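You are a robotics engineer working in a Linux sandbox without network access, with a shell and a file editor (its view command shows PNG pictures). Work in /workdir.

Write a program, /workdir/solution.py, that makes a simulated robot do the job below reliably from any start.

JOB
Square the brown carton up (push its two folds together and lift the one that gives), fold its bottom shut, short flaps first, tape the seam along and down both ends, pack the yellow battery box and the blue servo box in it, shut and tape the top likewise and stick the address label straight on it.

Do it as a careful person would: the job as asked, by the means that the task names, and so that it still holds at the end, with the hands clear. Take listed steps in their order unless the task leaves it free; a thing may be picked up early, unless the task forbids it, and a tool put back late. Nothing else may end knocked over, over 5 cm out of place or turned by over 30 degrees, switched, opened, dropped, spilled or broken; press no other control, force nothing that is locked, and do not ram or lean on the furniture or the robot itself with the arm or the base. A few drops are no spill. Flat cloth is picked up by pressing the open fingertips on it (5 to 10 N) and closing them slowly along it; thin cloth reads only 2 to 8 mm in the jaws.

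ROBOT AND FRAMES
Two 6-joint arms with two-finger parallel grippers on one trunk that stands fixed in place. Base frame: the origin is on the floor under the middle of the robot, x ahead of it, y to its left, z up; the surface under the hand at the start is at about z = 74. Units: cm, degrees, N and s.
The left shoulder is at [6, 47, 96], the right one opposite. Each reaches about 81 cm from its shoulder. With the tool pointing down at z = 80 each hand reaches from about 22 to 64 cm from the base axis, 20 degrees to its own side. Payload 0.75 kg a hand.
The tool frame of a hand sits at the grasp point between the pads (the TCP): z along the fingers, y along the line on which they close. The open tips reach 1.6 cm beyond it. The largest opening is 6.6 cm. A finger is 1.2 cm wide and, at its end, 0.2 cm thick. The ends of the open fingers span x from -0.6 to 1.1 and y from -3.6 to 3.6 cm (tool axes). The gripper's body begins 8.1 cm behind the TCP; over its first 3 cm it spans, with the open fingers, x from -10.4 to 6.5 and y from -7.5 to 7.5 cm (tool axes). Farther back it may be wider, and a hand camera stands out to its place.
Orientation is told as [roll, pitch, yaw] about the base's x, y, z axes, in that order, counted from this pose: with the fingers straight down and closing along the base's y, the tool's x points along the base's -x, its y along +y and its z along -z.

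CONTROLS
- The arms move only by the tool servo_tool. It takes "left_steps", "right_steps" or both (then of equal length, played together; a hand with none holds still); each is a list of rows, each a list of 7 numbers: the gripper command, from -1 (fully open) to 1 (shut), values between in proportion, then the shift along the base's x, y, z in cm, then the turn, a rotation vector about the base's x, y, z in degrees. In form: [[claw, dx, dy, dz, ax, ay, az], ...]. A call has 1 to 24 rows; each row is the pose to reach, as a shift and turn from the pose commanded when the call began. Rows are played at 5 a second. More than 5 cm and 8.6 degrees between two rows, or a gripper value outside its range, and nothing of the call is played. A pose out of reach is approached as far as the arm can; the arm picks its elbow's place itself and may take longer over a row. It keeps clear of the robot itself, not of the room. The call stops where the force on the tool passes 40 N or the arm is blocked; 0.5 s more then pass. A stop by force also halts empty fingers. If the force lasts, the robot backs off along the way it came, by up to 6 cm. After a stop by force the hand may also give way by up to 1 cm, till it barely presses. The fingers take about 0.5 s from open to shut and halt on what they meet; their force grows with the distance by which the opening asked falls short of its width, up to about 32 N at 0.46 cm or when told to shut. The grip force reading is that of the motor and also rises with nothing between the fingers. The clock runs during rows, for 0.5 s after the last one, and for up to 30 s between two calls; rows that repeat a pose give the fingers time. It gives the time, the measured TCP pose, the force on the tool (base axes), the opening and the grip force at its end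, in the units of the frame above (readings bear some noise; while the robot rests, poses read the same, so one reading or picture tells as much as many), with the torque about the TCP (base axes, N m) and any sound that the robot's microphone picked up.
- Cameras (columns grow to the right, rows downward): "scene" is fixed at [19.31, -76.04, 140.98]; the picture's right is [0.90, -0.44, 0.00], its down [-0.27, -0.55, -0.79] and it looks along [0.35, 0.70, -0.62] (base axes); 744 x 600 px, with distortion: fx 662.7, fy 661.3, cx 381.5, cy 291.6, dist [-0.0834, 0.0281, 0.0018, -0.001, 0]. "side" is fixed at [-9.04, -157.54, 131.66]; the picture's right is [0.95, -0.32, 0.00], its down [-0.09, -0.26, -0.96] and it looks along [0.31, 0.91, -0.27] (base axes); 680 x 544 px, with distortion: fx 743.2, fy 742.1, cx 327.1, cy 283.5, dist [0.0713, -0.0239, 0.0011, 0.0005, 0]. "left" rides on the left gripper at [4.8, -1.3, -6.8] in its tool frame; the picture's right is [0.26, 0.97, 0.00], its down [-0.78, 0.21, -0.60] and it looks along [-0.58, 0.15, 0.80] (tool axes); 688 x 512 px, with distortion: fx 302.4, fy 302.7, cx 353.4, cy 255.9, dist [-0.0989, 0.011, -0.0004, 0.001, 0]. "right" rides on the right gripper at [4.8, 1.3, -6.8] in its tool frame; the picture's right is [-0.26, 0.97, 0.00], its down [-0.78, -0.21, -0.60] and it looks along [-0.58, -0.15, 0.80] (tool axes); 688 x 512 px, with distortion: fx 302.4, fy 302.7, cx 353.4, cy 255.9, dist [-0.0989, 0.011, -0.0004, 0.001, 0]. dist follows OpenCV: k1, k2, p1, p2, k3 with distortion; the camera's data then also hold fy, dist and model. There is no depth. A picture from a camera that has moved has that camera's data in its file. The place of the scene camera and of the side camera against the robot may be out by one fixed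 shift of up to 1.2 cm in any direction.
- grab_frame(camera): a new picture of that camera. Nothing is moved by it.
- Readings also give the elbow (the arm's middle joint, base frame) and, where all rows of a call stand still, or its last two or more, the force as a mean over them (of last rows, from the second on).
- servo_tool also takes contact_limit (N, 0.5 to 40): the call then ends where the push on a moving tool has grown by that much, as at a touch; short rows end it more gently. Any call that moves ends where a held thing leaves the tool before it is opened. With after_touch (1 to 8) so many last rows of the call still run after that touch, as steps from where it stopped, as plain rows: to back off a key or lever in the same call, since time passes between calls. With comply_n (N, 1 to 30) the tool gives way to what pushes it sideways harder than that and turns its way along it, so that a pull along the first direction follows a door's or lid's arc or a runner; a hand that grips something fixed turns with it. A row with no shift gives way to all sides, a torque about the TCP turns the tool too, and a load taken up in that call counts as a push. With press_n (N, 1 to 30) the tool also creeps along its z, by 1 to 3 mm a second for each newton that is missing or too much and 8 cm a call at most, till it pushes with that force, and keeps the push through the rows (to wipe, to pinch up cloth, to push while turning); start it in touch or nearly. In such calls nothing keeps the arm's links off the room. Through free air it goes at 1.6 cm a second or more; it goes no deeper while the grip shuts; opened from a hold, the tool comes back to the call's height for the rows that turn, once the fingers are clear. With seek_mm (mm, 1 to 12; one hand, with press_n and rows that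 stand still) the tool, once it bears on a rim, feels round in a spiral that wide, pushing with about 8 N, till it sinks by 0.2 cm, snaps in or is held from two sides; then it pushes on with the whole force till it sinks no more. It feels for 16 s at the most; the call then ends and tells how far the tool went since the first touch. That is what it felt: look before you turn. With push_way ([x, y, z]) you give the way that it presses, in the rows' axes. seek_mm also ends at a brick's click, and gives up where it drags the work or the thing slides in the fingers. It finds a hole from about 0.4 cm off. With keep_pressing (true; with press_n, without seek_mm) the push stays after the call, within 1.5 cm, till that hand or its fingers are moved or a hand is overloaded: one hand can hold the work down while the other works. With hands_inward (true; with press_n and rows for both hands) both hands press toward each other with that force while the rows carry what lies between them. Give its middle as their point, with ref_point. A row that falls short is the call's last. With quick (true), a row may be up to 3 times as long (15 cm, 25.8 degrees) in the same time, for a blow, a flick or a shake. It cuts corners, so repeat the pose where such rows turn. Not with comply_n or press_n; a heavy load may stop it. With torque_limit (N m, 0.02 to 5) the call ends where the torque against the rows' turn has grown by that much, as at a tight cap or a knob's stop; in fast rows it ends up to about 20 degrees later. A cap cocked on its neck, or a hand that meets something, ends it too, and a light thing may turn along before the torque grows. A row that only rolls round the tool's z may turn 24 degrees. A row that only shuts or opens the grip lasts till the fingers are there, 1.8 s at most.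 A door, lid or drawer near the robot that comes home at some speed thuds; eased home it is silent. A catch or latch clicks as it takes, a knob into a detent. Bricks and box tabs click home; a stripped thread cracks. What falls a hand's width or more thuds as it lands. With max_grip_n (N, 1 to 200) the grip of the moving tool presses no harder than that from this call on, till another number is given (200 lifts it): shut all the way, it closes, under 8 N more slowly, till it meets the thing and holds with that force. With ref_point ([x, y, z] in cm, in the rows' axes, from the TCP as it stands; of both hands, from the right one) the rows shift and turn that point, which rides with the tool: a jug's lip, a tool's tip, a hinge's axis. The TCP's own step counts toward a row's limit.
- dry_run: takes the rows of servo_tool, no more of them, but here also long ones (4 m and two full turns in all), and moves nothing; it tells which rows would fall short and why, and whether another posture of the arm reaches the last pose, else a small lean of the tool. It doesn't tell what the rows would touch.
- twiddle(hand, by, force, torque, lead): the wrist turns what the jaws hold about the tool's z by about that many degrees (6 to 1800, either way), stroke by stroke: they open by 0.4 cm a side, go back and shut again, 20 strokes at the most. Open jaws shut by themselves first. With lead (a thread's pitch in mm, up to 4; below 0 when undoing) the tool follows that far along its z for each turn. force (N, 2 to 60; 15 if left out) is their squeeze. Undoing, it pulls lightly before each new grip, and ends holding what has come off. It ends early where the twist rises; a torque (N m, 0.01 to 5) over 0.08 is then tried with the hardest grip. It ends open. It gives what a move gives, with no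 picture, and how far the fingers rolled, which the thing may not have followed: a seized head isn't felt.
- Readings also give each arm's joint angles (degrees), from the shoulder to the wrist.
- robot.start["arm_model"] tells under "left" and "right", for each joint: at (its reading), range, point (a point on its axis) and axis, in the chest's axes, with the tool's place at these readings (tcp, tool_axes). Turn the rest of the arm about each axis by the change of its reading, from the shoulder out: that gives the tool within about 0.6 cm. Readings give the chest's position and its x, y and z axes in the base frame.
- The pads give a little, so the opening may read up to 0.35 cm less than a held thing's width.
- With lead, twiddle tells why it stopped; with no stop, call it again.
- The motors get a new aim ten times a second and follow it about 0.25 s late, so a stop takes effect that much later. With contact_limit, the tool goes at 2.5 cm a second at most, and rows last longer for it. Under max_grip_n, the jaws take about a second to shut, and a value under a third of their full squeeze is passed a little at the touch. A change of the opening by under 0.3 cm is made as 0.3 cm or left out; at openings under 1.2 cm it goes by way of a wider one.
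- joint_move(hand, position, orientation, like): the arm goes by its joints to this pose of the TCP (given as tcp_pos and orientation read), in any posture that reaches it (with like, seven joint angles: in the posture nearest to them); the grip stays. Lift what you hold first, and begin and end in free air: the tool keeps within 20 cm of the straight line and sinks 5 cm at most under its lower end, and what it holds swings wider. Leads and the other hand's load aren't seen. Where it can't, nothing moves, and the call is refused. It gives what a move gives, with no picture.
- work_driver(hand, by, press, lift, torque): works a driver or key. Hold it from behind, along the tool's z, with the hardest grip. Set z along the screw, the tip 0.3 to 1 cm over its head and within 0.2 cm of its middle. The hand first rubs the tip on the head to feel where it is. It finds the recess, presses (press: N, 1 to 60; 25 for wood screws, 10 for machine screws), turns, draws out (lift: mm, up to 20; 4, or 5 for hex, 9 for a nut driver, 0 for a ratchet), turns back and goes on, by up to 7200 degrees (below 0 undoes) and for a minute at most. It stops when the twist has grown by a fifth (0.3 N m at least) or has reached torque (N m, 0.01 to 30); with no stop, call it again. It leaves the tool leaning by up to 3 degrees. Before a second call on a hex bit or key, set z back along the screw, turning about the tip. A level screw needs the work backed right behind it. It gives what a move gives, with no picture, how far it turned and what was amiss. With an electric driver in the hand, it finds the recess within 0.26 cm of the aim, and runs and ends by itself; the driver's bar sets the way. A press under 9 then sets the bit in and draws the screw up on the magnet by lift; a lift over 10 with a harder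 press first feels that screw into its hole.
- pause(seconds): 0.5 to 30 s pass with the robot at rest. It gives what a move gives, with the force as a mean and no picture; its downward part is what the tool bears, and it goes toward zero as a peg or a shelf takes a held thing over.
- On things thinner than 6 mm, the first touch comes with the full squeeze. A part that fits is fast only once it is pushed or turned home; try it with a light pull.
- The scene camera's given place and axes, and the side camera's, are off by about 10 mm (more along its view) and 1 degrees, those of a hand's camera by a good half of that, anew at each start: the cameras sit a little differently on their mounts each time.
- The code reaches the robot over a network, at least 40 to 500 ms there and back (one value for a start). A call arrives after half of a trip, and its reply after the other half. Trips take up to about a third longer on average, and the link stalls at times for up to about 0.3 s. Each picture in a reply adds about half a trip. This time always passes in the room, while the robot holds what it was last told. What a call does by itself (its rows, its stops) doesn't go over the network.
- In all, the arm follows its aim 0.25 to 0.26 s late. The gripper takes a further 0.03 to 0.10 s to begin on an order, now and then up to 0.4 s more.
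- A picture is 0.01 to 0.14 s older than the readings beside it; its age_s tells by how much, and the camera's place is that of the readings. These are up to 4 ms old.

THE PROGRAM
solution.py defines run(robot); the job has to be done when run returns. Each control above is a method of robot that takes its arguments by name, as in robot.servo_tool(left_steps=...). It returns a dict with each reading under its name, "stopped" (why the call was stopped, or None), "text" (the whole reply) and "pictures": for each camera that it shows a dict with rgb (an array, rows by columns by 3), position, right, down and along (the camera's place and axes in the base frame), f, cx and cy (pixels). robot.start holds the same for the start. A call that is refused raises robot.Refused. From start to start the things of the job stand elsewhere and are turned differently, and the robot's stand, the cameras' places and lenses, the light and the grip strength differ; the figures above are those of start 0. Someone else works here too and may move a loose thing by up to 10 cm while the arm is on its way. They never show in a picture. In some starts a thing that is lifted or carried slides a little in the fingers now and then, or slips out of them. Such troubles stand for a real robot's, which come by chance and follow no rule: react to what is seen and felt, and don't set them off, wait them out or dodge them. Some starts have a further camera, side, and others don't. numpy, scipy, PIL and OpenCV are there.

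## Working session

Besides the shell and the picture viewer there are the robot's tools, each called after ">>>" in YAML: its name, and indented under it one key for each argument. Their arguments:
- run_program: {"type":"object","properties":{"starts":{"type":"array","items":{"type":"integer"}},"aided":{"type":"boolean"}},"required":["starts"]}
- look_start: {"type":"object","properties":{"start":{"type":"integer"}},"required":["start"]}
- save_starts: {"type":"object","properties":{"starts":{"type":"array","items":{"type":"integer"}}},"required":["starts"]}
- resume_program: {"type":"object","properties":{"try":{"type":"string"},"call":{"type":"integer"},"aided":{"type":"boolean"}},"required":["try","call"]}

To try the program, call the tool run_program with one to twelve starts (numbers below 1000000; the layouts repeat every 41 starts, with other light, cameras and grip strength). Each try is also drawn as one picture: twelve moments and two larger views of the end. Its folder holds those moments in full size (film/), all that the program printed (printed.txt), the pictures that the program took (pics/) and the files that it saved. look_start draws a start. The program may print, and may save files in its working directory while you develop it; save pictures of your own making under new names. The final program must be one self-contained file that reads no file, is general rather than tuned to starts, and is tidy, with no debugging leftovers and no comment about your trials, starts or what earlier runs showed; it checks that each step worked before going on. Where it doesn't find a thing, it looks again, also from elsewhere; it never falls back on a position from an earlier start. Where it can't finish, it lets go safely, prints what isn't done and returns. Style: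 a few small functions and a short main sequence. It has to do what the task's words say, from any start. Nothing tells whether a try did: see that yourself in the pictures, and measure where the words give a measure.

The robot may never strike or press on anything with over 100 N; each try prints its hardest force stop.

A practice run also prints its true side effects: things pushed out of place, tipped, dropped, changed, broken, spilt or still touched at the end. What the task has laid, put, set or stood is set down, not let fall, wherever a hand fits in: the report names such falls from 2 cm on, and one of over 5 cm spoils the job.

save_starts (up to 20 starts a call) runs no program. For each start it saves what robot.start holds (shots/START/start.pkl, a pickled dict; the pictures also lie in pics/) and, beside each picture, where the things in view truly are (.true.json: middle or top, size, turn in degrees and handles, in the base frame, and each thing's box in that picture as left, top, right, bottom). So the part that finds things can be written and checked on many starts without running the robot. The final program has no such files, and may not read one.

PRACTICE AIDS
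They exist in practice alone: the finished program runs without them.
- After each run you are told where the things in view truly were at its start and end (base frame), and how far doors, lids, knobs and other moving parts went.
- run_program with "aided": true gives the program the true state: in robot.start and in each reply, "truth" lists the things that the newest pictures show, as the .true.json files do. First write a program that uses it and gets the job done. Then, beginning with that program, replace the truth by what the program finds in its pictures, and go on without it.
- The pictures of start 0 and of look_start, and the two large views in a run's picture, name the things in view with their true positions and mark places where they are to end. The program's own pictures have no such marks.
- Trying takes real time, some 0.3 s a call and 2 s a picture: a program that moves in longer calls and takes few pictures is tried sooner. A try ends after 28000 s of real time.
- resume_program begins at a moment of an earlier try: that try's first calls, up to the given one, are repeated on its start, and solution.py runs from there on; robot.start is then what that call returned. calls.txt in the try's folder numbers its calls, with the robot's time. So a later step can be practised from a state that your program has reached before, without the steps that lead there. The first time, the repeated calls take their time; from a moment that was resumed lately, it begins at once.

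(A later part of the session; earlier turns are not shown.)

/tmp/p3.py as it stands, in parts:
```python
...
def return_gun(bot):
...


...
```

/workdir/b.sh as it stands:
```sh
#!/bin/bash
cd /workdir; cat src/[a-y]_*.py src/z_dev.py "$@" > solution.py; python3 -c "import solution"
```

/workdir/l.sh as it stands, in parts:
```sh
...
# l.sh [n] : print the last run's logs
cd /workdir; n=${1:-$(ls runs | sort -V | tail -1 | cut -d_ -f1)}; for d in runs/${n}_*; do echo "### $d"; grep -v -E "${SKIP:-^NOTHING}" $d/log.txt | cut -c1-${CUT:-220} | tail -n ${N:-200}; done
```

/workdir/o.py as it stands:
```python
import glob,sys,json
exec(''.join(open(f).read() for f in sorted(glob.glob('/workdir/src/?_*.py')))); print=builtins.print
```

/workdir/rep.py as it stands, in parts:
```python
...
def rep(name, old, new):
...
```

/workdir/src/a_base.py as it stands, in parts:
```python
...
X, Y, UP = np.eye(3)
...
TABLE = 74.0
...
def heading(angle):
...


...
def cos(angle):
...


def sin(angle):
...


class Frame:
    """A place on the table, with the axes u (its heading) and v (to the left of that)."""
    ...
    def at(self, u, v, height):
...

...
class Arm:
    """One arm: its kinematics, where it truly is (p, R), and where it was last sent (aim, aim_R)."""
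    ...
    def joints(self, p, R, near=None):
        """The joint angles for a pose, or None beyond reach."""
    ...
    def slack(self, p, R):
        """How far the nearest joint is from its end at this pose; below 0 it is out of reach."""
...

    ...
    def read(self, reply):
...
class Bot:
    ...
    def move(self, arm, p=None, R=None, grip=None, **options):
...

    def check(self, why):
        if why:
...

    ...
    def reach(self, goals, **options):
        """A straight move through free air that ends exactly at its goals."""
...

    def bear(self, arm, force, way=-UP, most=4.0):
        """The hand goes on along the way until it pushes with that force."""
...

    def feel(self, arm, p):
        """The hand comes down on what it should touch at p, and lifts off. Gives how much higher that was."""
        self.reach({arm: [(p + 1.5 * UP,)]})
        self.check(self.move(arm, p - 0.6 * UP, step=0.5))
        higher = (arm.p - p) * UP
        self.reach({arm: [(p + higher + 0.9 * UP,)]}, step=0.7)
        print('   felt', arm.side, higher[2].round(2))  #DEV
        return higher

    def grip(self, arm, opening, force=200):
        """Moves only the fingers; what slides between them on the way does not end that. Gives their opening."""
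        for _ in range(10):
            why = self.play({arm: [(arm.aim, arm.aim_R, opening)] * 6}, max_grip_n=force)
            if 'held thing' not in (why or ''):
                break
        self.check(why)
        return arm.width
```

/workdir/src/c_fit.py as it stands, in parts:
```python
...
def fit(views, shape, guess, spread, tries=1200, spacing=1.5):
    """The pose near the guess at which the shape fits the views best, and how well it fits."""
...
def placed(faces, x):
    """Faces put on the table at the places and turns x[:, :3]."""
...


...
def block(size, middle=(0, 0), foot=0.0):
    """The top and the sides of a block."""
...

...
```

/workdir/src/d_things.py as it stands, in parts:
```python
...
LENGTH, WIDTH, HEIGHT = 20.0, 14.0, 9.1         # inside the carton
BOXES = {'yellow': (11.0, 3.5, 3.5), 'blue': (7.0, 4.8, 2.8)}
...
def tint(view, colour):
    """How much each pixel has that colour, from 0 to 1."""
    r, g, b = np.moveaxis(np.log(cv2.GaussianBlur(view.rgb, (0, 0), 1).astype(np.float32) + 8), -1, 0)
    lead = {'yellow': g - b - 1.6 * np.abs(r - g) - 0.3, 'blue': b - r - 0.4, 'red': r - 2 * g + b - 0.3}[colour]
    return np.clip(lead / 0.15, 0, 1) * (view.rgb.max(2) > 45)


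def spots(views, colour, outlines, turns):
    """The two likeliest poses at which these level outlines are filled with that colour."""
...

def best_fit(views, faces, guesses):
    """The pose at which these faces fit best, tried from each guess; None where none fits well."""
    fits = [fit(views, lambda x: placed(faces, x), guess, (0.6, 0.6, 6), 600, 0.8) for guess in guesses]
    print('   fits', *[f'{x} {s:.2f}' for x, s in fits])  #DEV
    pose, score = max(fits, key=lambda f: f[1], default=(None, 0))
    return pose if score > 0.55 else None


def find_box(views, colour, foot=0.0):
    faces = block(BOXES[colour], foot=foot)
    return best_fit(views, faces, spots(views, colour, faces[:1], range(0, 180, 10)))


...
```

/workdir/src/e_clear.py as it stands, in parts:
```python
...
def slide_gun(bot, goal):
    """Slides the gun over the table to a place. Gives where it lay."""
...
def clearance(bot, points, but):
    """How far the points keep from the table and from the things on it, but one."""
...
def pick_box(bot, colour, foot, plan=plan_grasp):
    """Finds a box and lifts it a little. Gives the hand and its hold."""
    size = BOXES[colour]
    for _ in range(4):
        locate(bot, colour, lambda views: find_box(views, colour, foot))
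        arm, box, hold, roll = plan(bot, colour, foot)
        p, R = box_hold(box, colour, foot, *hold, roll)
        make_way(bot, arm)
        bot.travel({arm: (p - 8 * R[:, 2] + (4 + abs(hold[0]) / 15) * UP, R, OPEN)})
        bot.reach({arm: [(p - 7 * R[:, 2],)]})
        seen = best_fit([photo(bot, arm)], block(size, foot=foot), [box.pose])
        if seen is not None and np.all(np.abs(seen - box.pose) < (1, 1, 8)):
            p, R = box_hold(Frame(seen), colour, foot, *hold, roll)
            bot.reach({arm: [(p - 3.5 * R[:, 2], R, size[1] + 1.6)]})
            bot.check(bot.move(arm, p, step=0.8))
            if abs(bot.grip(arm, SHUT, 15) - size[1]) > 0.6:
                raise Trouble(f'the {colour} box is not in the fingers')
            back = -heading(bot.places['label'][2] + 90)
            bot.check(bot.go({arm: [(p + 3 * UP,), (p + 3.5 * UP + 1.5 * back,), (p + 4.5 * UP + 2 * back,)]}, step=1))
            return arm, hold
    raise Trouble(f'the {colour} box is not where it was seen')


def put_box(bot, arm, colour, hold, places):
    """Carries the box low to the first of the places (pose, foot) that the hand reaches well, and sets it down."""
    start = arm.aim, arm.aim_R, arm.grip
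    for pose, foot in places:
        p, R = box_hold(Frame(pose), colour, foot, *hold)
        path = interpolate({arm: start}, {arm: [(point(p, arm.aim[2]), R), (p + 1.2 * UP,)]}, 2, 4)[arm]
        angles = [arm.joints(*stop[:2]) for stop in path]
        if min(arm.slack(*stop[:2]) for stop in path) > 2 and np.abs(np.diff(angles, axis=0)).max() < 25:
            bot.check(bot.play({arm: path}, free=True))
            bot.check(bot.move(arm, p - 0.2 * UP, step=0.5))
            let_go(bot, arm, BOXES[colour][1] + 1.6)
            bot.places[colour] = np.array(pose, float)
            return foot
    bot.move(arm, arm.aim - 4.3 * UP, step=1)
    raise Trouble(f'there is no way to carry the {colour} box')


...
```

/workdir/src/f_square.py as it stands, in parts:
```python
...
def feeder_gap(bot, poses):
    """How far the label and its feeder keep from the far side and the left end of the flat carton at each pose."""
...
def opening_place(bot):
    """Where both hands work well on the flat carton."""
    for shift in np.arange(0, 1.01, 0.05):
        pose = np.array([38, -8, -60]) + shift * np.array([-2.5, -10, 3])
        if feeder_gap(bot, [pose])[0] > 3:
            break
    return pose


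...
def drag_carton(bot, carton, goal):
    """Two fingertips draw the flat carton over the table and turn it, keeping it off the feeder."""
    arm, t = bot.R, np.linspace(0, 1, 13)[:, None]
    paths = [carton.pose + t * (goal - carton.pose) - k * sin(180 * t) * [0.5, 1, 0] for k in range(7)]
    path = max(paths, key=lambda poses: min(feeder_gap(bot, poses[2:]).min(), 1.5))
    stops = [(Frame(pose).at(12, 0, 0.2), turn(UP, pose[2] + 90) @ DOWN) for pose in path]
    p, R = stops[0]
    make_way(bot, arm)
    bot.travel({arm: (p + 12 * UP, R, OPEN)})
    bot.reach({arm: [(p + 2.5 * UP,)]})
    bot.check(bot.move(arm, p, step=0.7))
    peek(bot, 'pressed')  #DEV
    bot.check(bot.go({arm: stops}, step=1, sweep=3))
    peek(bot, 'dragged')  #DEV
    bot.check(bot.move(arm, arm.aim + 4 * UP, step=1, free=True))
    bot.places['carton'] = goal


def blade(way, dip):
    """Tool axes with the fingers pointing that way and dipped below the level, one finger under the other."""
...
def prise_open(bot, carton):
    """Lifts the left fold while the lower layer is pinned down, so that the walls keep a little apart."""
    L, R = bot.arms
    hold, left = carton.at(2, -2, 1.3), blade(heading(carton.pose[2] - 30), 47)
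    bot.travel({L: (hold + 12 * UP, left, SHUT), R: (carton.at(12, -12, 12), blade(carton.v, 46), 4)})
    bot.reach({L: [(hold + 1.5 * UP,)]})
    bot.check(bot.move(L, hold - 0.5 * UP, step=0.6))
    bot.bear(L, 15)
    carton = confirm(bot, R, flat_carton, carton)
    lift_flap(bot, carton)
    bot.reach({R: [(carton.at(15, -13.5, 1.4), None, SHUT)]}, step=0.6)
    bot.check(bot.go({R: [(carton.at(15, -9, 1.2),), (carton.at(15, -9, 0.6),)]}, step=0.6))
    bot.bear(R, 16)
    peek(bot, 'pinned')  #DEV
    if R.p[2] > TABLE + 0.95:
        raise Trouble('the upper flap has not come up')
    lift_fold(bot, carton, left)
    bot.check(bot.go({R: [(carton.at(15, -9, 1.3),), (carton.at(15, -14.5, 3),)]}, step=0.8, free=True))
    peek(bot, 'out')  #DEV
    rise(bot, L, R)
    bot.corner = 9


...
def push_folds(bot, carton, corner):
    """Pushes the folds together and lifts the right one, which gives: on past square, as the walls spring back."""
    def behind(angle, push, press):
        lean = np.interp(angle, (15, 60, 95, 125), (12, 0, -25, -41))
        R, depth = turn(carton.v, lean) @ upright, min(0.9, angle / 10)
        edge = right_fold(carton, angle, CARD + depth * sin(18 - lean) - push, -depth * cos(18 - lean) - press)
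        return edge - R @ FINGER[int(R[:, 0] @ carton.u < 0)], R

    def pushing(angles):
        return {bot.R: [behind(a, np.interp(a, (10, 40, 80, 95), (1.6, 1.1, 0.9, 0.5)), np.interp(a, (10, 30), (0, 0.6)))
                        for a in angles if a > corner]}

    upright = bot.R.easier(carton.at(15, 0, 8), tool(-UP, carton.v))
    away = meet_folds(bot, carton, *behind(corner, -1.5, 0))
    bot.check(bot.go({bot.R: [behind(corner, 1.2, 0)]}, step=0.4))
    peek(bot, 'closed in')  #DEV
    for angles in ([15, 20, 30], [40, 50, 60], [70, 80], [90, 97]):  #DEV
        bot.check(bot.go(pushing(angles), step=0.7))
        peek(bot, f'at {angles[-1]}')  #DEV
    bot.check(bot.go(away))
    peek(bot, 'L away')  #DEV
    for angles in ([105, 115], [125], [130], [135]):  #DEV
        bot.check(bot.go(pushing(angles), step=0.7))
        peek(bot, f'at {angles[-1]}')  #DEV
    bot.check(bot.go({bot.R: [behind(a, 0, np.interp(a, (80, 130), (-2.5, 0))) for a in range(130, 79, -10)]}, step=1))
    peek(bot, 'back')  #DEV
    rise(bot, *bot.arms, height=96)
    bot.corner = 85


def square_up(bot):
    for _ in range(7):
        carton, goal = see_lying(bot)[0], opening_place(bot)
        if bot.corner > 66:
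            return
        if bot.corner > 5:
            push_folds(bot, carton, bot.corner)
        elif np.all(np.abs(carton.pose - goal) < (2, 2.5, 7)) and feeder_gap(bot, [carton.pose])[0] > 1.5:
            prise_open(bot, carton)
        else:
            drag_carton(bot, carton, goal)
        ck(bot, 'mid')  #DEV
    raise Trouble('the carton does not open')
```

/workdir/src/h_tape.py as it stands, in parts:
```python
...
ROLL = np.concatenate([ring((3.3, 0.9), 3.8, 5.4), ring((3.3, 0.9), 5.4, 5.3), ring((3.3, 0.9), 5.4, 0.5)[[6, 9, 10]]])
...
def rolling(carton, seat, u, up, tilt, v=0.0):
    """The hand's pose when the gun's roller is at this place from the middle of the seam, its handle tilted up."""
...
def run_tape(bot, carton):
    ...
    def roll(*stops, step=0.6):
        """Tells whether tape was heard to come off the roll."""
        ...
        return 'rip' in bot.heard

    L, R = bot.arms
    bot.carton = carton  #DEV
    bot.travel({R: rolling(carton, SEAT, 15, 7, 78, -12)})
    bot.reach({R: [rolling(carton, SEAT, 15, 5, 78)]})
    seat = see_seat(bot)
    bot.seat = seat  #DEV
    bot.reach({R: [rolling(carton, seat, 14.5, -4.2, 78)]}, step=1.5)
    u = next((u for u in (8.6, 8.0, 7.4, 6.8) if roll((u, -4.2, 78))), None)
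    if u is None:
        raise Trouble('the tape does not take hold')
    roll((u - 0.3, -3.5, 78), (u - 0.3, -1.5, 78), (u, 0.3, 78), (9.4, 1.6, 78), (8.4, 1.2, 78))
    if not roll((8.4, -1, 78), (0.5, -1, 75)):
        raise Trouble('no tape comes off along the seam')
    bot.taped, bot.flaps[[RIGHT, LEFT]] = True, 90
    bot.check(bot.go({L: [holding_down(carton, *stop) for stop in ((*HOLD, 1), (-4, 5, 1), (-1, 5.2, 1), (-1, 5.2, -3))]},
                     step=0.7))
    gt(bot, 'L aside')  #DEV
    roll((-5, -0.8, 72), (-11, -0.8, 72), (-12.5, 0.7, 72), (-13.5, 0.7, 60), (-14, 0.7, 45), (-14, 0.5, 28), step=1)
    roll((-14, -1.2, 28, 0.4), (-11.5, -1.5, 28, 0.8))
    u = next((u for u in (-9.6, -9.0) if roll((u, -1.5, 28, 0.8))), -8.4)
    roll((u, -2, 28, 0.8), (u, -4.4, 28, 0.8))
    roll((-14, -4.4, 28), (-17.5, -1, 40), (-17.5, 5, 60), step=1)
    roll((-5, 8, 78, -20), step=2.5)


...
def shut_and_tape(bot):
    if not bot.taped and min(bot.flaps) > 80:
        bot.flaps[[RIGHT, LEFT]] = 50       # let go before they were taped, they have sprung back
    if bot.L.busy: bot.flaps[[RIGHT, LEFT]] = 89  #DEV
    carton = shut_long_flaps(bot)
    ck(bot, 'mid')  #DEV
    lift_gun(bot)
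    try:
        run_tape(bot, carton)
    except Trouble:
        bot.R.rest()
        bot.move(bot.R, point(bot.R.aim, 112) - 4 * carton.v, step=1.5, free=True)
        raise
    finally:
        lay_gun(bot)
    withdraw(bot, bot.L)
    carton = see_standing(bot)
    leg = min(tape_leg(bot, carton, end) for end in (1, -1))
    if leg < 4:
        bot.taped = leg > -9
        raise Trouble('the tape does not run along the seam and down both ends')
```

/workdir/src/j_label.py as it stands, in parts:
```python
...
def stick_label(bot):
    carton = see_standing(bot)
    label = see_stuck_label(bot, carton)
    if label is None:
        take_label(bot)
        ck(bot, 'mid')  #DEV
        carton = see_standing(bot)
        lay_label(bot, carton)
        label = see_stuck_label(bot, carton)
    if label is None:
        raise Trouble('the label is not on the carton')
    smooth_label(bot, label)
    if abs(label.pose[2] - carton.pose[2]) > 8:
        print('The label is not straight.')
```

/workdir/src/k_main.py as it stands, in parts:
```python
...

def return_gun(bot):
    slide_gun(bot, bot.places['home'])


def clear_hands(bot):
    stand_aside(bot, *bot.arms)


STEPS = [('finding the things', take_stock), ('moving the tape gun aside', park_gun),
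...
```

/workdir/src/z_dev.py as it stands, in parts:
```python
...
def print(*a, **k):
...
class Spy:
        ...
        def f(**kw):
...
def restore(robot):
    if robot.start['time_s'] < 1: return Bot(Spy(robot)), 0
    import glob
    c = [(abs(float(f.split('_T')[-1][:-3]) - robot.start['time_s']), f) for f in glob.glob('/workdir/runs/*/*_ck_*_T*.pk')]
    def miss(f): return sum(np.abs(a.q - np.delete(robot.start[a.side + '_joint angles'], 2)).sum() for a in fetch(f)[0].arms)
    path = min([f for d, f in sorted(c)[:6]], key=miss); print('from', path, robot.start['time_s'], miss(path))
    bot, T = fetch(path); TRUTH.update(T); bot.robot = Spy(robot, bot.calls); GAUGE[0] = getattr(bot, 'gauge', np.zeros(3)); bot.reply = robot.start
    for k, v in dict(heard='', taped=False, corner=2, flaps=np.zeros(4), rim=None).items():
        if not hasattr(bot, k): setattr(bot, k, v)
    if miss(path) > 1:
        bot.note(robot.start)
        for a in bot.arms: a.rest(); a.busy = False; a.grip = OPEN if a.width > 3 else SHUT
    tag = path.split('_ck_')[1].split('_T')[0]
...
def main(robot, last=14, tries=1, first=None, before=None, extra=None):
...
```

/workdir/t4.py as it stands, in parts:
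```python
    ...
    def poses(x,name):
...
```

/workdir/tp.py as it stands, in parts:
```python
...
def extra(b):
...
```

```bash
cd /workdir && cat rep.py && cat > /tmp/p.py <<'EOF'
exec(open('/workdir/rep.py').read())
rep('a', '''    def feel(self, arm, p):
        """The hand comes down on what it should touch at p, and lifts off. Gives how much higher that was."""
        self.reach({arm: [(p + 1.5 * UP,)]})
        self.check(self.move(arm, p - 0.6 * UP, step=0.5))
        higher = (arm.p - p) * UP
        self.reach({arm: [(p + higher + 0.9 * UP,)]}, step=0.7)
        print('   felt', arm.side, higher[2].round(2))  #DEV
        return higher
''', '''    def land(self, arm, p):
        """The hand comes down by small steps till it meets what is expected at p. Gives how much higher that was."""
        self.reach({arm: [(p + 1.6 * UP,), (p + 0.9 * UP,)]}, step=1)
        free = arm.force[2]
        for height in np.arange(0.5, -1.3, -0.22):
            if self.move(arm, p + height * UP) or arm.p[2] - arm.aim[2] > 0.5 or arm.force[2] > max(free, 0) + 12:
                break
        print('   landed', arm.side, (arm.p - p)[2].round(2), 'aim', round(height, 2), 'F', free, arm.force[2])  #DEV
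        return (arm.p - p) * UP

    def feel(self, arm, p):
        """The hand lands at p and lifts off again. Gives how much higher than p it has landed."""
        higher = self.land(arm, p)
        self.reach({arm: [(p + higher + 0.9 * UP,)]}, step=0.7)
        return higher
''')
rep('e', '''            bot.check(bot.move(arm, p - 0.2 * UP, step=0.5))
            let_go''', '''            bot.land(arm, p)
            let_go''')
rep('e', "(p + 1.2 * UP,)]}, 2, 4)", "(p + 2 * UP,)]}, 2, 4)")
rep('d', "{'yellow': g - b - 1.6 * np.abs(r - g) - 0.3, 'blue': b - r - 0.4,", "{'yellow': g - b - 2.5 * np.abs(r - g) - 0.06, 'blue': b - r - 0.28,")
rep('d', '''def best_fit(views, faces, guesses):
    """The pose at which these faces fit best, tried from each guess; None where none fits well."""
    fits = [fit(views, lambda x: placed(faces, x), guess, (0.6, 0.6, 6), 600, 0.8) for guess in guesses]
    print('   fits', *[f'{x} {s:.2f}' for x, s in fits])  #DEV
    pose, score = max(fits, key=lambda f: f[1], default=(None, 0))
    return pose if score > 0.55 else None


def find_box(views, colour, foot=0.0):
    faces = block(BOXES[colour], foot=foot)
    return best_fit(views, faces, spots(views, colour, faces[:1], range(0, 180, 10)))
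''', '''def best_fit(views, faces, guesses, least=0.6):
    """The pose at which these faces fit best, tried from each guess; None where none fits well."""
    def near(guess):
        return fit(views, lambda x: placed(faces, x), guess, (0.6, 0.6, 6), 600, 0.8)

    fits = [near(guess) for guess in guesses]
    fits += [near(pose) for pose, _ in fits]
    print('   fits', *[f'{x} {s:.2f}' for x, s in sorted(fits, key=lambda f: -f[1])[:1]], np.array([s for _, s in fits]))  #DEV
    pose, score = max(fits, key=lambda f: f[1], default=(None, 0))
    return pose if score > least else None


def find_box(views, colour, foot=0.0):
    faces = block(BOXES[colour], foot=foot)
    return best_fit(views, faces, spots(views, colour, faces[:1], range(0, 180, 10)), 0.9)
''')
rep('e', "block(size, foot=foot), [box.pose])", "block(size, foot=foot), [box.pose], 0.9)")
rep('f', '''    arm, t = bot.R, np.linspace(0, 1, 13)[:, None]
    paths = [carton.pose + t * (goal - carton.pose) - k * sin(180 * t) * [0.5, 1, 0] for k in range(7)]
    path = max(paths, key=lambda poses: min(feeder_gap(bot, poses[2:]).min(), 1.5))
''', '''    arm, t = bot.R, np.linspace(0, 1, 37)[:, None]
    stir = 360 * t * np.ceil(abs(goal[2] - carton.pose[2]) / 27)        # it follows a turn only while it slides
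    circles = 2 * (cos(stir) - 1) * heading(35) + 2 * sin(stir) * heading(125)
    paths = [carton.pose + t * (goal - carton.pose) + circles - k * sin(180 * t) * [0.5, 1, 0] for k in range(7)]
    path = max(paths, key=lambda poses: min(feeder_gap(bot, poses[6:]).min(), 1.5))
''')
rep('f', '''    hold, left = carton.at(2, -2, 1.3), blade(heading(carton.pose[2] - 30), 47)
''', '''    left = blade(heading(carton.pose[2] - 30), 47)
    u = next((u for u in (2, 1, 0) if L.slack(carton.at(u, -2, 1.3), left) > 28), -1)
    hold = carton.at(u, -2, 1.3)
''')
rep('f', "bot.bear(L, 15)", "bot.bear(L, 180 / (LENGTH / 2 + u))")
rep('f', "for _ in range(7):\n        carton, goal", "for _ in range(9):\n        carton, goal")
rep('f', "if feeder_gap(bot, [pose])[0] > 3:", "if feeder_gap(bot, [pose])[0] > 2.7:")
rep('h', "rolling(carton, seat, 14.5, -4.2, 78)", "rolling(carton, seat, 14.5, -4.5, 78)")
rep('h', "if roll((u, -4.2, 78))", "if roll((u, -4.5, 78))")
rep('h', "roll((u, -2, 28, 0.8), (u, -4.4, 28, 0.8))\n    roll((-14, -4.4, 28),", "roll((u, -2, 28, 0.8), (u, -3.6, 28, 0.8))\n    roll((-14, -3.6, 28),")
rep('h', "if leg < 4:", "if leg < 3.5:")
rep('k', '''def return_gun(bot):
    slide_gun(bot, bot.places['home'])
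''', '''def return_gun(bot):
    """Slides the gun back to where it lay, or as little to the right of that as the carton leaves room."""
    for shift in np.arange(0, 3.1, 0.5):
        goal = bot.places['home'] - shift * Y
        if clearance(bot, placed(ROLL, goal[None])[0, :, 0] * [1, 1, 0] + (TABLE + 3) * UP, 'gun') > 2.5:
            break
    slide_gun(bot, goal)
''')
EOF
python3 /tmp/p.py && cat > /tmp/k.py <<'EOF'
exec(open('/workdir/o.py').read())
L = Arm('left')
for pose in ((38,-8,-60), (37,-12,-59), (36.3,-15,-58), (36.5,-17.4,-60)):
    c = Frame(pose); left = blade(heading(pose[2]-30), 47)
    print(pose, [(u, L.slack(c.at(u,-2,1.3), left).round(), L.joints(c.at(u,-2,1.3), left) if L.joints(c.at(u,-2,1.3), left) is not None else None) if L.slack(c.at(u,-2,1.3), left) > -90 else None for u in (2,-1)])
EOF
python3 /tmp/k.py
```

```text
"""rep(file, old, new): exact unique replacement; cut(file, marker, new): replace from marker to the end; swap(file, a, b, new): from a up to b"""
def _f(name):
    import glob; (p,) = glob.glob(f'/workdir/src/{name}*.py'); return p
def rep(name, old, new):
    p = _f(name); s = open(p).read(); assert s.count(old) == 1, (name, s.count(old), old); open(p, 'w').write(s.replace(old, new))
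def cut(name, marker, new):
    p = _f(name); s = open(p).read(); assert s.count(marker) == 1, (name, s.count(marker), marker); open(p, 'w').write(s[:s.index(marker)] + new)
def swap(name, a, b, new):
    p = _f(name); s = open(p).read(); assert s.count(a) == 1, (name, s.count(a), a); i = s.index(a); j = s.index(b, i + 1); open(p, 'w').write(s[:i] + new + s[j:])
(38, -8, -60) [(2, np.float64(14.0), array([53.98, 56.14, 67.62, 53.08, 30.11, 12.98])), (-1, np.float64(19.0), array([53.62, 51.06, 78.55, 62.2 , 27.21,  2.35]))]
(37, -12, -59) [(2, np.float64(8.0), array([57.41, 61.64, 56.  , 43.35, 31.36, 26.91])), (-1, np.float64(15.0), array([57.32, 55.47, 69.05, 52.63, 26.79, 16.26]))]
(36.3, -15, -58) [(2, np.float64(3.0), array([59.77, 67.36, 44.06, 34.96, 34.26, 38.54])), (-1, np.float64(10.0), array([59.87, 59.63, 60.24, 43.85, 27.66, 28.26]))]
(36.5, -17.4, -60) [(2, np.float64(-10.0), array([60.4 , 79.87, 18.41, 27.82, 46.2 , 47.37])), (-1, np.float64(5.0), array([60.42, 65.42, 48.09, 37.8 , 33.32, 34.5 ]))]
```

```bash
cd /workdir && sed -i 's/left) > 28), -1)/left) > 9), -1)/' src/f_square.py && cat > e.py <<'EOF'
def run(robot):
    main(robot, last=14, tries=3)
EOF
./b.sh e.py && cat > s.py <<'EOF'
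"""summary of a run's logs: s.py [run]"""
import sys, glob, re
n = sys.argv[1] if len(sys.argv) > 1 else max(int(d.split('/')[-1].split('_')[0]) for d in glob.glob('/workdir/runs/*'))
for d in sorted(glob.glob(f'/workdir/runs/{int(n):03}_*')):
    try: L = open(d + '/log.txt').read().split('\n')
    except OSError: continue
    print('###', d.split('/')[-1], L[-2][:40]); step = 0; extra = []
    for i, l in enumerate(L):
        if l.startswith('=='): step = int(l.split()[1])
        if l.startswith('FAILED'): print(f'  s{step} {L[i-1][:110]} <- {" ".join(re.findall(r"[a-z_]+", l[10:])[-3:])} {L[i+1].split("]")[0]}]')
        elif l.startswith('BUG'): print('  BUG', *[x for x in L[i:] if x.strip()][-4:], sep='\n    ')
        elif '![' in l and 'stopped' in l and not ('held thing' in l and step in (5, 10)) and not (i + 2 < len(L) and L[i + 2].startswith('FAILED')): print(f'  s{step}', l.strip()[:110])
        elif '![' in l and 'heard' in l and re.sub(r'rip|heard|[^a-z]', '', l) not in ('', 'snap'): print(f'  s{step}', l.strip()[:110])
        elif l.startswith('   tape'):
            v = [float(x) for x in re.findall(r'-?\d+\.\d*', l.split('[')[1])]; k = next((j for j, x in enumerate(v) if x < 0.15), 22); extra.append(f'{k}')
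        elif l.startswith('   stuck') and float(l.split()[-1]) > 0.9: extra.append(l.strip())
    def low(tag): 
        v = [float(l.split()[-1]) for l in L if l.startswith('   ' + tag)]; return f'{tag} {min(v):.2f}' if v else ''
    print('  ', 'drags', sum(' dragged' in l for l in L), 'prises', sum(' pinned' in l for l in L), 'pushes', sum('closed in' in l for l in L), 'creases', sum('] closed 0' in l or '] closed 1' in l for l in L), 'snaps', sum(l.count('snap') for l in L), *[low(t) for t in ('standing', 'seat', 'confirm', 'hang')], 'tape', *extra)
EOF
python3 s.py 113
```

```text
### 113_start13 END
  s2 the yellow box is not in the fingers <- park_boxes park_box pick_box [191]
  s3 a move was cut short (stopped in row 5 (right hand): the force on the tool passed its limit at 42 N (the readi <- lift_flap feel check [255]
   drags 1 prises 1 pushes 1 creases 4 snaps 3 standing 0.76 seat 0.86 confirm 0.56 hang 0.97 tape 20 19 22 22 stuck [-0.52  0.13] -1.6 1.67
### 113_start16 GAVE UP
  s3 a pose is out of reach <- square_up prise_open travel [166]
  s3 a pose is out of reach <- square_up prise_open travel [181]
   drags 2 prises 0 pushes 0 creases 0 snaps 0     tape
### 113_start24 END
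  s3 the carton does not open <- square_up [314]
   drags 6 prises 1 pushes 1 creases 4 snaps 3 standing 0.83 seat 1.06 confirm 0.67 hang 0.92 tape 17 19 22 22 stuck [-0.65  0.26] -0.3 1.74
### 113_start38 END
  s2 a move was cut short (stopped in row 3 (right hand): the force on the tool passed its limit at 44 N (the readi <- park_box put_box check [98]
   drags 1 prises 1 pushes 1 creases 4 snaps 3 standing 0.78 seat 1.02 confirm 0.59 hang 0.87 tape 19 19 22 22 stuck [-0.57  0.02] -0.1 1.49
```

>>> run_program:
  starts: [16,5,22,25,23,34,1,21,30,8,14,24]
  aided: true

```text
start 16: the program ran to its end; ended at 1142 s after 537 calls; force stops 0; side effects: none; picture: runs/114_start16/film.png
truly, at the start (base frame, cm): yellow battery box middle [35.3, -0.9, 75.7], turned -176.0 degrees; brown carton inside top [45.8, -17.5, 81.3], turned -101.0 degrees; blue servo box middle [35.6, 8.6, 75.4], turned -177.0 degrees; address label middle [48.7, 1.2, 81.5], turned -98.0 degrees; brown carton back wall middle [47.1, -32.0, 75.1], turned to 178.0 degrees (shut 90.0, open 0.0); brown carton back bottom flap middle [39.1, -30.5, 75.1], turned to 0.0 degrees (shut 90.0, open 0.0); brown carton right wall middle [46.6, -35.0, 74.4], turned to 2.0 degrees (shut 90.0, open 0.0); brown carton right bottom flap middle [39.0, -33.5, 74.4], turned to -0.0 degrees (shut 90.0, open 0.0); label feeder middle [51.2, 0.9, 77.7], turned -98.0 degrees; brown carton back top flap middle [55.1, -33.5, 75.1], turned to 0.0 degrees (shut 90.0, open 0.0); brown carton right top flap middle [54.2, -36.4, 74.4], turned to -0.0 degrees (shut 90.0, open 0.0); red tape gun middle [43.5, -51.2, 76.9], turned 7.0 degrees; brown carton front bottom flap middle [41.7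, -16.7, 74.2], turned to 0.0 degrees (shut 90.0, open 0.0); brown carton left wall middle [50.3, -15.3, 74.8], turned to 2.0 degrees (shut 90.0, open 0.0); brown carton left bottom flap middle [42.7, -13.9, 74.8], turned to 0.0 degrees (shut 90.0, open 0.0); brown carton front top flap middle [57.7, -19.8, 74.2], turned to 0.0 degrees (shut 90.0, open 0.0)
truly, at the end (base frame, cm): brown carton middle [34.3, -17.1, 85.6], turned -20.0 degrees; yellow battery box middle [47.0, -49.1, 75.7], turned -161.0 degrees; blue servo box middle [34.6, -50.7, 75.4], turned 88.0 degrees; address label middle [48.7, 1.2, 81.5], turned -98.0 degrees; brown carton front bottom flap middle [35.3, -14.4, 92.3], turned to 53.4 degrees (shut 90.0, open 0.0); brown carton left bottom flap middle [30.7, -8.3, 89.6], turned to 92.9 degrees (shut 90.0, open 0.0); brown carton back bottom flap middle [38.8, -6.5, 92.3], turned to 53.3 degrees (shut 90.0, open 0.0); brown carton left wall middle [27.4, -7.0, 85.6], turned to 87.4 degrees (shut 90.0, open 0.0); brown carton right bottom flap middle [43.4, -12.5, 89.3], turned to 98.7 degrees (shut 90.0, open 0.0); brown carton back wall middle [39.7, -3.8, 85.6], turned to 92.6 degrees (shut 90.0, open 0.0); brown carton right wall middle [46.6, -13.9, 85.6], turned to 87.4 degrees (shut 90.0, open 0.0); brown carton front top flap middle [34.3, -17.2, 77.5], turned to -1.0 degrees (shut 90.0, open 0.0); brown carton left top flap middle [27.4, -7.0, 77.9], turned to 0.0 degrees (shut 90.0, open 0.0); brown carton back top flap middle [39.7, -3.9, 77.5], turned to 1.7 degrees (shut 90.0, open 0.0); brown carton right top flap middle [46.6, -13.9, 77.9], turned to 0.0 degrees (shut 90.0, open 0.0); label feeder middle [51.2, 0.9, 77.7],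 turned -98.0 degrees
truly, parts that move: brown carton back wall turns from 90 (shut) to 0 (open) degrees: 178 at the start, 45 to 178 on the way, 92.6 at the end; brown carton back bottom flap turns from 90 (shut) to 0 (open) degrees: 0 at the start, -52.9 to 90.6 on the way, 53.3 at the end; brown carton right wall turns from 90 (shut) to 0 (open) degrees: 2 at the start, 2 to 135 on the way, 87.4 at the end; brown carton right bottom flap turns from 90 (shut) to 0 (open) degrees: -0 at the start, -0.4 to 172 on the way, 98.7 at the end; brown carton back top flap turns from 90 (shut) to 0 (open) degrees: 0 at the start, -0.2 to 4.2 on the way, 1.7 at the end; brown carton right top flap turns from 90 (shut) to 0 (open) degrees: -0 at the start, -0 to -0 on the way, 0 at the end; brown carton front bottom flap turns from 90 (shut) to 0 (open) degrees: 0 at the start, -0.9 to 90.7 on the way, 53.4 at the end; brown carton left wall turns from 90 (shut) to 0 (open) degrees: 2 at the start, 2 to 135 on the way, 87.4 at the end

start 5: the program did not end by itself; ended at 165 s after 64 calls; force stops 0; side effects: none; picture: runs/114_start5/film.png
truly, at the start (base frame, cm): brown carton middle [43.1, -21.9, 74.2], turned -83.0 degrees; yellow battery box middle [45.2, 4.0, 75.7], turned -53.0 degrees; brown carton inside top [39.1, -22.4, 81.3], turned -83.0 degrees; blue servo box middle [34.4, -5.9, 75.4], turned 165.0 degrees; address label middle [54.9, -0.8, 81.5], turned -88.0 degrees; brown carton back wall middle [44.8, -35.8, 75.1], turned to 178.0 degrees (shut 90.0, open 0.0); brown carton back top flap middle [52.8, -34.8, 75.1], turned to 0.0 degrees (shut 90.0, open 0.0); brown carton right wall middle [45.1, -38.8, 74.4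], turned to 2.0 degrees (shut 90.0, open 0.0); brown carton back bottom flap middle [36.7, -36.8, 75.1], turned to 0.0 degrees (shut 90.0, open 0.0); brown carton right bottom flap middle [37.5, -39.8, 74.4], turned to -0.0 degrees (shut 90.0, open 0.0); brown carton left wall middle [42.7, -19.0, 74.8], turned to 2.0 degrees (shut 90.0, open 0.0); brown carton front top flap middle [51.1, -21.0, 74.2], turned to 0.0 degrees (shut 90.0, open 0.0); brown carton left top flap middle [50.4, -18.0, 74.8], turned to 0.0 degrees (shut 90.0, open 0.0); brown carton front bottom flap middle [35.0, -22.9, 74.2], turned to 0.0 degrees (shut 90.0, open 0.0); brown carton left bottom flap middle [35.0, -19.9, 74.8], turned to 0.0 degrees (shut 90.0, open 0.0); red tape gun middle [48.1, -51.9, 76.9], turned -3.0 degrees
truly, at the end (base frame, cm): brown carton middle [43.1, -21.9, 74.2], turned -83.0 degrees; yellow battery box middle [45.2, 4.0, 75.7], turned -53.0 degrees; brown carton inside top [39.1, -22.4, 81.3], turned -83.0 degrees; blue servo box middle [34.4, -5.9, 75.4], turned 165.0 degrees; address label middle [54.9, -0.8, 81.5], turned -88.0 degrees; red tape gun middle [48.1, -51.9, 76.9], turned -3.0 degrees; brown carton right bottom flap middle [37.5, -39.8, 74.4], turned to -0.0 degrees (shut 90.0, open 0.0); brown carton back bottom flap middle [36.7, -36.8, 75.1], turned to 0.0 degrees (shut 90.0, open 0.0); brown carton right wall middle [45.1, -38.8, 74.4], turned to 2.0 degrees (shut 90.0, open 0.0); brown carton back wall middle [44.8, -35.8, 75.1], turned to 178.0 degrees (shut 90.0, open 0.0); brown carton back top flap middle [52.8, -34.8, 75.1], turned to 0.0 degrees (shut 90.0, open 0.0); brown carton front bottom flap middle [35.0, -22.9, 74.2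], turned to 0.0 degrees (shut 90.0, open 0.0)
truly, parts that move: brown carton back wall turns from 90 (shut) to 0 (open) degrees: 178 at the start, 178 to 178 on the way, 178 at the end; brown carton back top flap turns from 90 (shut) to 0 (open) degrees: 0 at the start, 0 to 0 on the way, 0 at the end; brown carton right wall turns from 90 (shut) to 0 (open) degrees: 2 at the start, 2 to 2 on the way, 2 at the end; brown carton back bottom flap turns from 90 (shut) to 0 (open) degrees: 0 at the start, 0 to 0 on the way, 0 at the end; brown carton right bottom flap turns from 90 (shut) to 0 (open) degrees: -0 at the start, -0 to -0 on the way, -0 at the end; brown carton left wall turns from 90 (shut) to 0 (open) degrees: 2 at the start, 2 to 2 on the way, 2 at the end; brown carton front top flap turns from 90 (shut) to 0 (open) degrees: 0 at the start, 0 to 0 on the way, 0 at the end; brown carton left top flap turns from 90 (shut) to 0 (open) degrees: 0 at the start, 0 to 0 on the way, 0 at the end

start 22: the program ran to its end; ended at 888 s after 442 calls; force stops 1, the hardest at 62 N; side effects: none; picture: runs/114_start22/film.png
truly, at the start (base frame, cm): brown carton middle [30.7, -10.5, 74.2], turned -81.0 degrees; yellow battery box middle [38.0, 10.5, 75.7], turned -92.0 degrees; brown carton inside top [26.8, -11.2, 81.3], turned -81.0 degrees; blue servo box middle [29.7, 9.4, 75.4], turned -49.0 degrees; address label middle [50.3, 11.3, 81.5], turned -70.0 degrees; brown carton back wall middle [33.0, -24.3, 75.1], turned to 178.0 degrees (shut 90.0, open 0.0); brown carton back bottom flap middle [25.0, -25.6, 75.1], turned to 0.0 degrees (shut 90.0, open 0.0); brown carton left wall middle [30.3, -7.5, 74.8], turned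 to 2.0 degrees (shut 90.0, open 0.0); brown carton right wall middle [33.5, -27.3, 74.4], turned to 2.0 degrees (shut 90.0, open 0.0); brown carton back top flap middle [41.1, -23.0, 75.1], turned to 0.0 degrees (shut 90.0, open 0.0); brown carton front bottom flap middle [22.7, -11.8, 74.2], turned to 0.0 degrees (shut 90.0, open 0.0); brown carton left bottom flap middle [22.6, -8.8, 74.8], turned to 0.0 degrees (shut 90.0, open 0.0); brown carton right bottom flap middle [25.9, -28.5, 74.4], turned to -0.0 degrees (shut 90.0, open 0.0); brown carton front top flap middle [38.8, -9.2, 74.2], turned to 0.0 degrees (shut 90.0, open 0.0); brown carton left top flap middle [37.9, -6.3, 74.8], turned to 0.0 degrees (shut 90.0, open 0.0); brown carton right top flap middle [41.2, -26.0, 74.4], turned to -0.0 degrees (shut 90.0, open 0.0)
truly, at the end (base frame, cm): brown carton middle [40.0, -9.3, 74.2], turned -59.0 degrees; yellow battery box middle [48.3, -43.2, 75.7], turned -160.0 degrees; brown carton inside top [36.6, -11.3, 81.3], turned -59.0 degrees; blue servo box middle [35.4, -43.4, 75.4], turned -96.0 degrees; address label middle [50.3, 11.3, 81.5], turned -70.0 degrees; brown carton back bottom flap middle [40.5, -25.2, 77.9], turned to -24.5 degrees (shut 90.0, open 0.0); brown carton left wall middle [38.5, -6.6, 75.5], turned to 7.6 degrees (shut 90.0, open 0.0); brown carton left bottom flap middle [31.8, -10.6, 75.5], turned to 0.0 degrees (shut 90.0, open 0.0); brown carton right bottom flap middle [42.1, -27.8, 75.1], turned to -0.4 degrees (shut 90.0, open 0.0); brown carton left top flap middle [45.1, -2.6, 75.5], turned to 0.0 degrees (shut 90.0, open 0.0); brown carton front bottom flap middle [33.1, -13.4, 74.2], turned to 0.2 degrees (shut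 90.0, open 0.0); brown carton back wall middle [47.2, -21.2, 76.4], turned to 172.4 degrees (shut 90.0, open 0.0); brown carton front top flap middle [47.0, -5.1, 74.2], turned to 0.0 degrees (shut 90.0, open 0.0); brown carton right wall middle [48.8, -23.8, 75.1], turned to 7.6 degrees (shut 90.0, open 0.0); label feeder middle [52.7, 12.2, 77.7], turned -70.0 degrees; brown carton back top flap middle [54.2, -17.0, 76.4], turned to -0.4 degrees (shut 90.0, open 0.0)
truly, parts that move: brown carton back wall turns from 90 (shut) to 0 (open) degrees: 178 at the start, 145.7 to 178 on the way, 172.4 at the end; brown carton back bottom flap turns from 90 (shut) to 0 (open) degrees: 0 at the start, -53.2 to 0 on the way, -24.5 at the end; brown carton left wall turns from 90 (shut) to 0 (open) degrees: 2 at the start, 2 to 34.3 on the way, 7.6 at the end; brown carton right wall turns from 90 (shut) to 0 (open) degrees: 2 at the start, 2 to 34.3 on the way, 7.6 at the end; brown carton back top flap turns from 90 (shut) to 0 (open) degrees: 0 at the start, -0.4 to 0 on the way, -0.4 at the end; brown carton front bottom flap turns from 90 (shut) to 0 (open) degrees: 0 at the start, 0 to 0.2 on the way, 0.2 at the end; brown carton left bottom flap turns from 90 (shut) to 0 (open) degrees: 0 at the start, 0 to 0 on the way, 0 at the end; brown carton right bottom flap turns from 90 (shut) to 0 (open) degrees: -0 at the start, -0.4 to 0.4 on the way, -0.4 at the end

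start 25: the program ran to its end; ended at 573 s after 289 calls; force stops 0; side effects: none; picture: runs/114_start25/film.png
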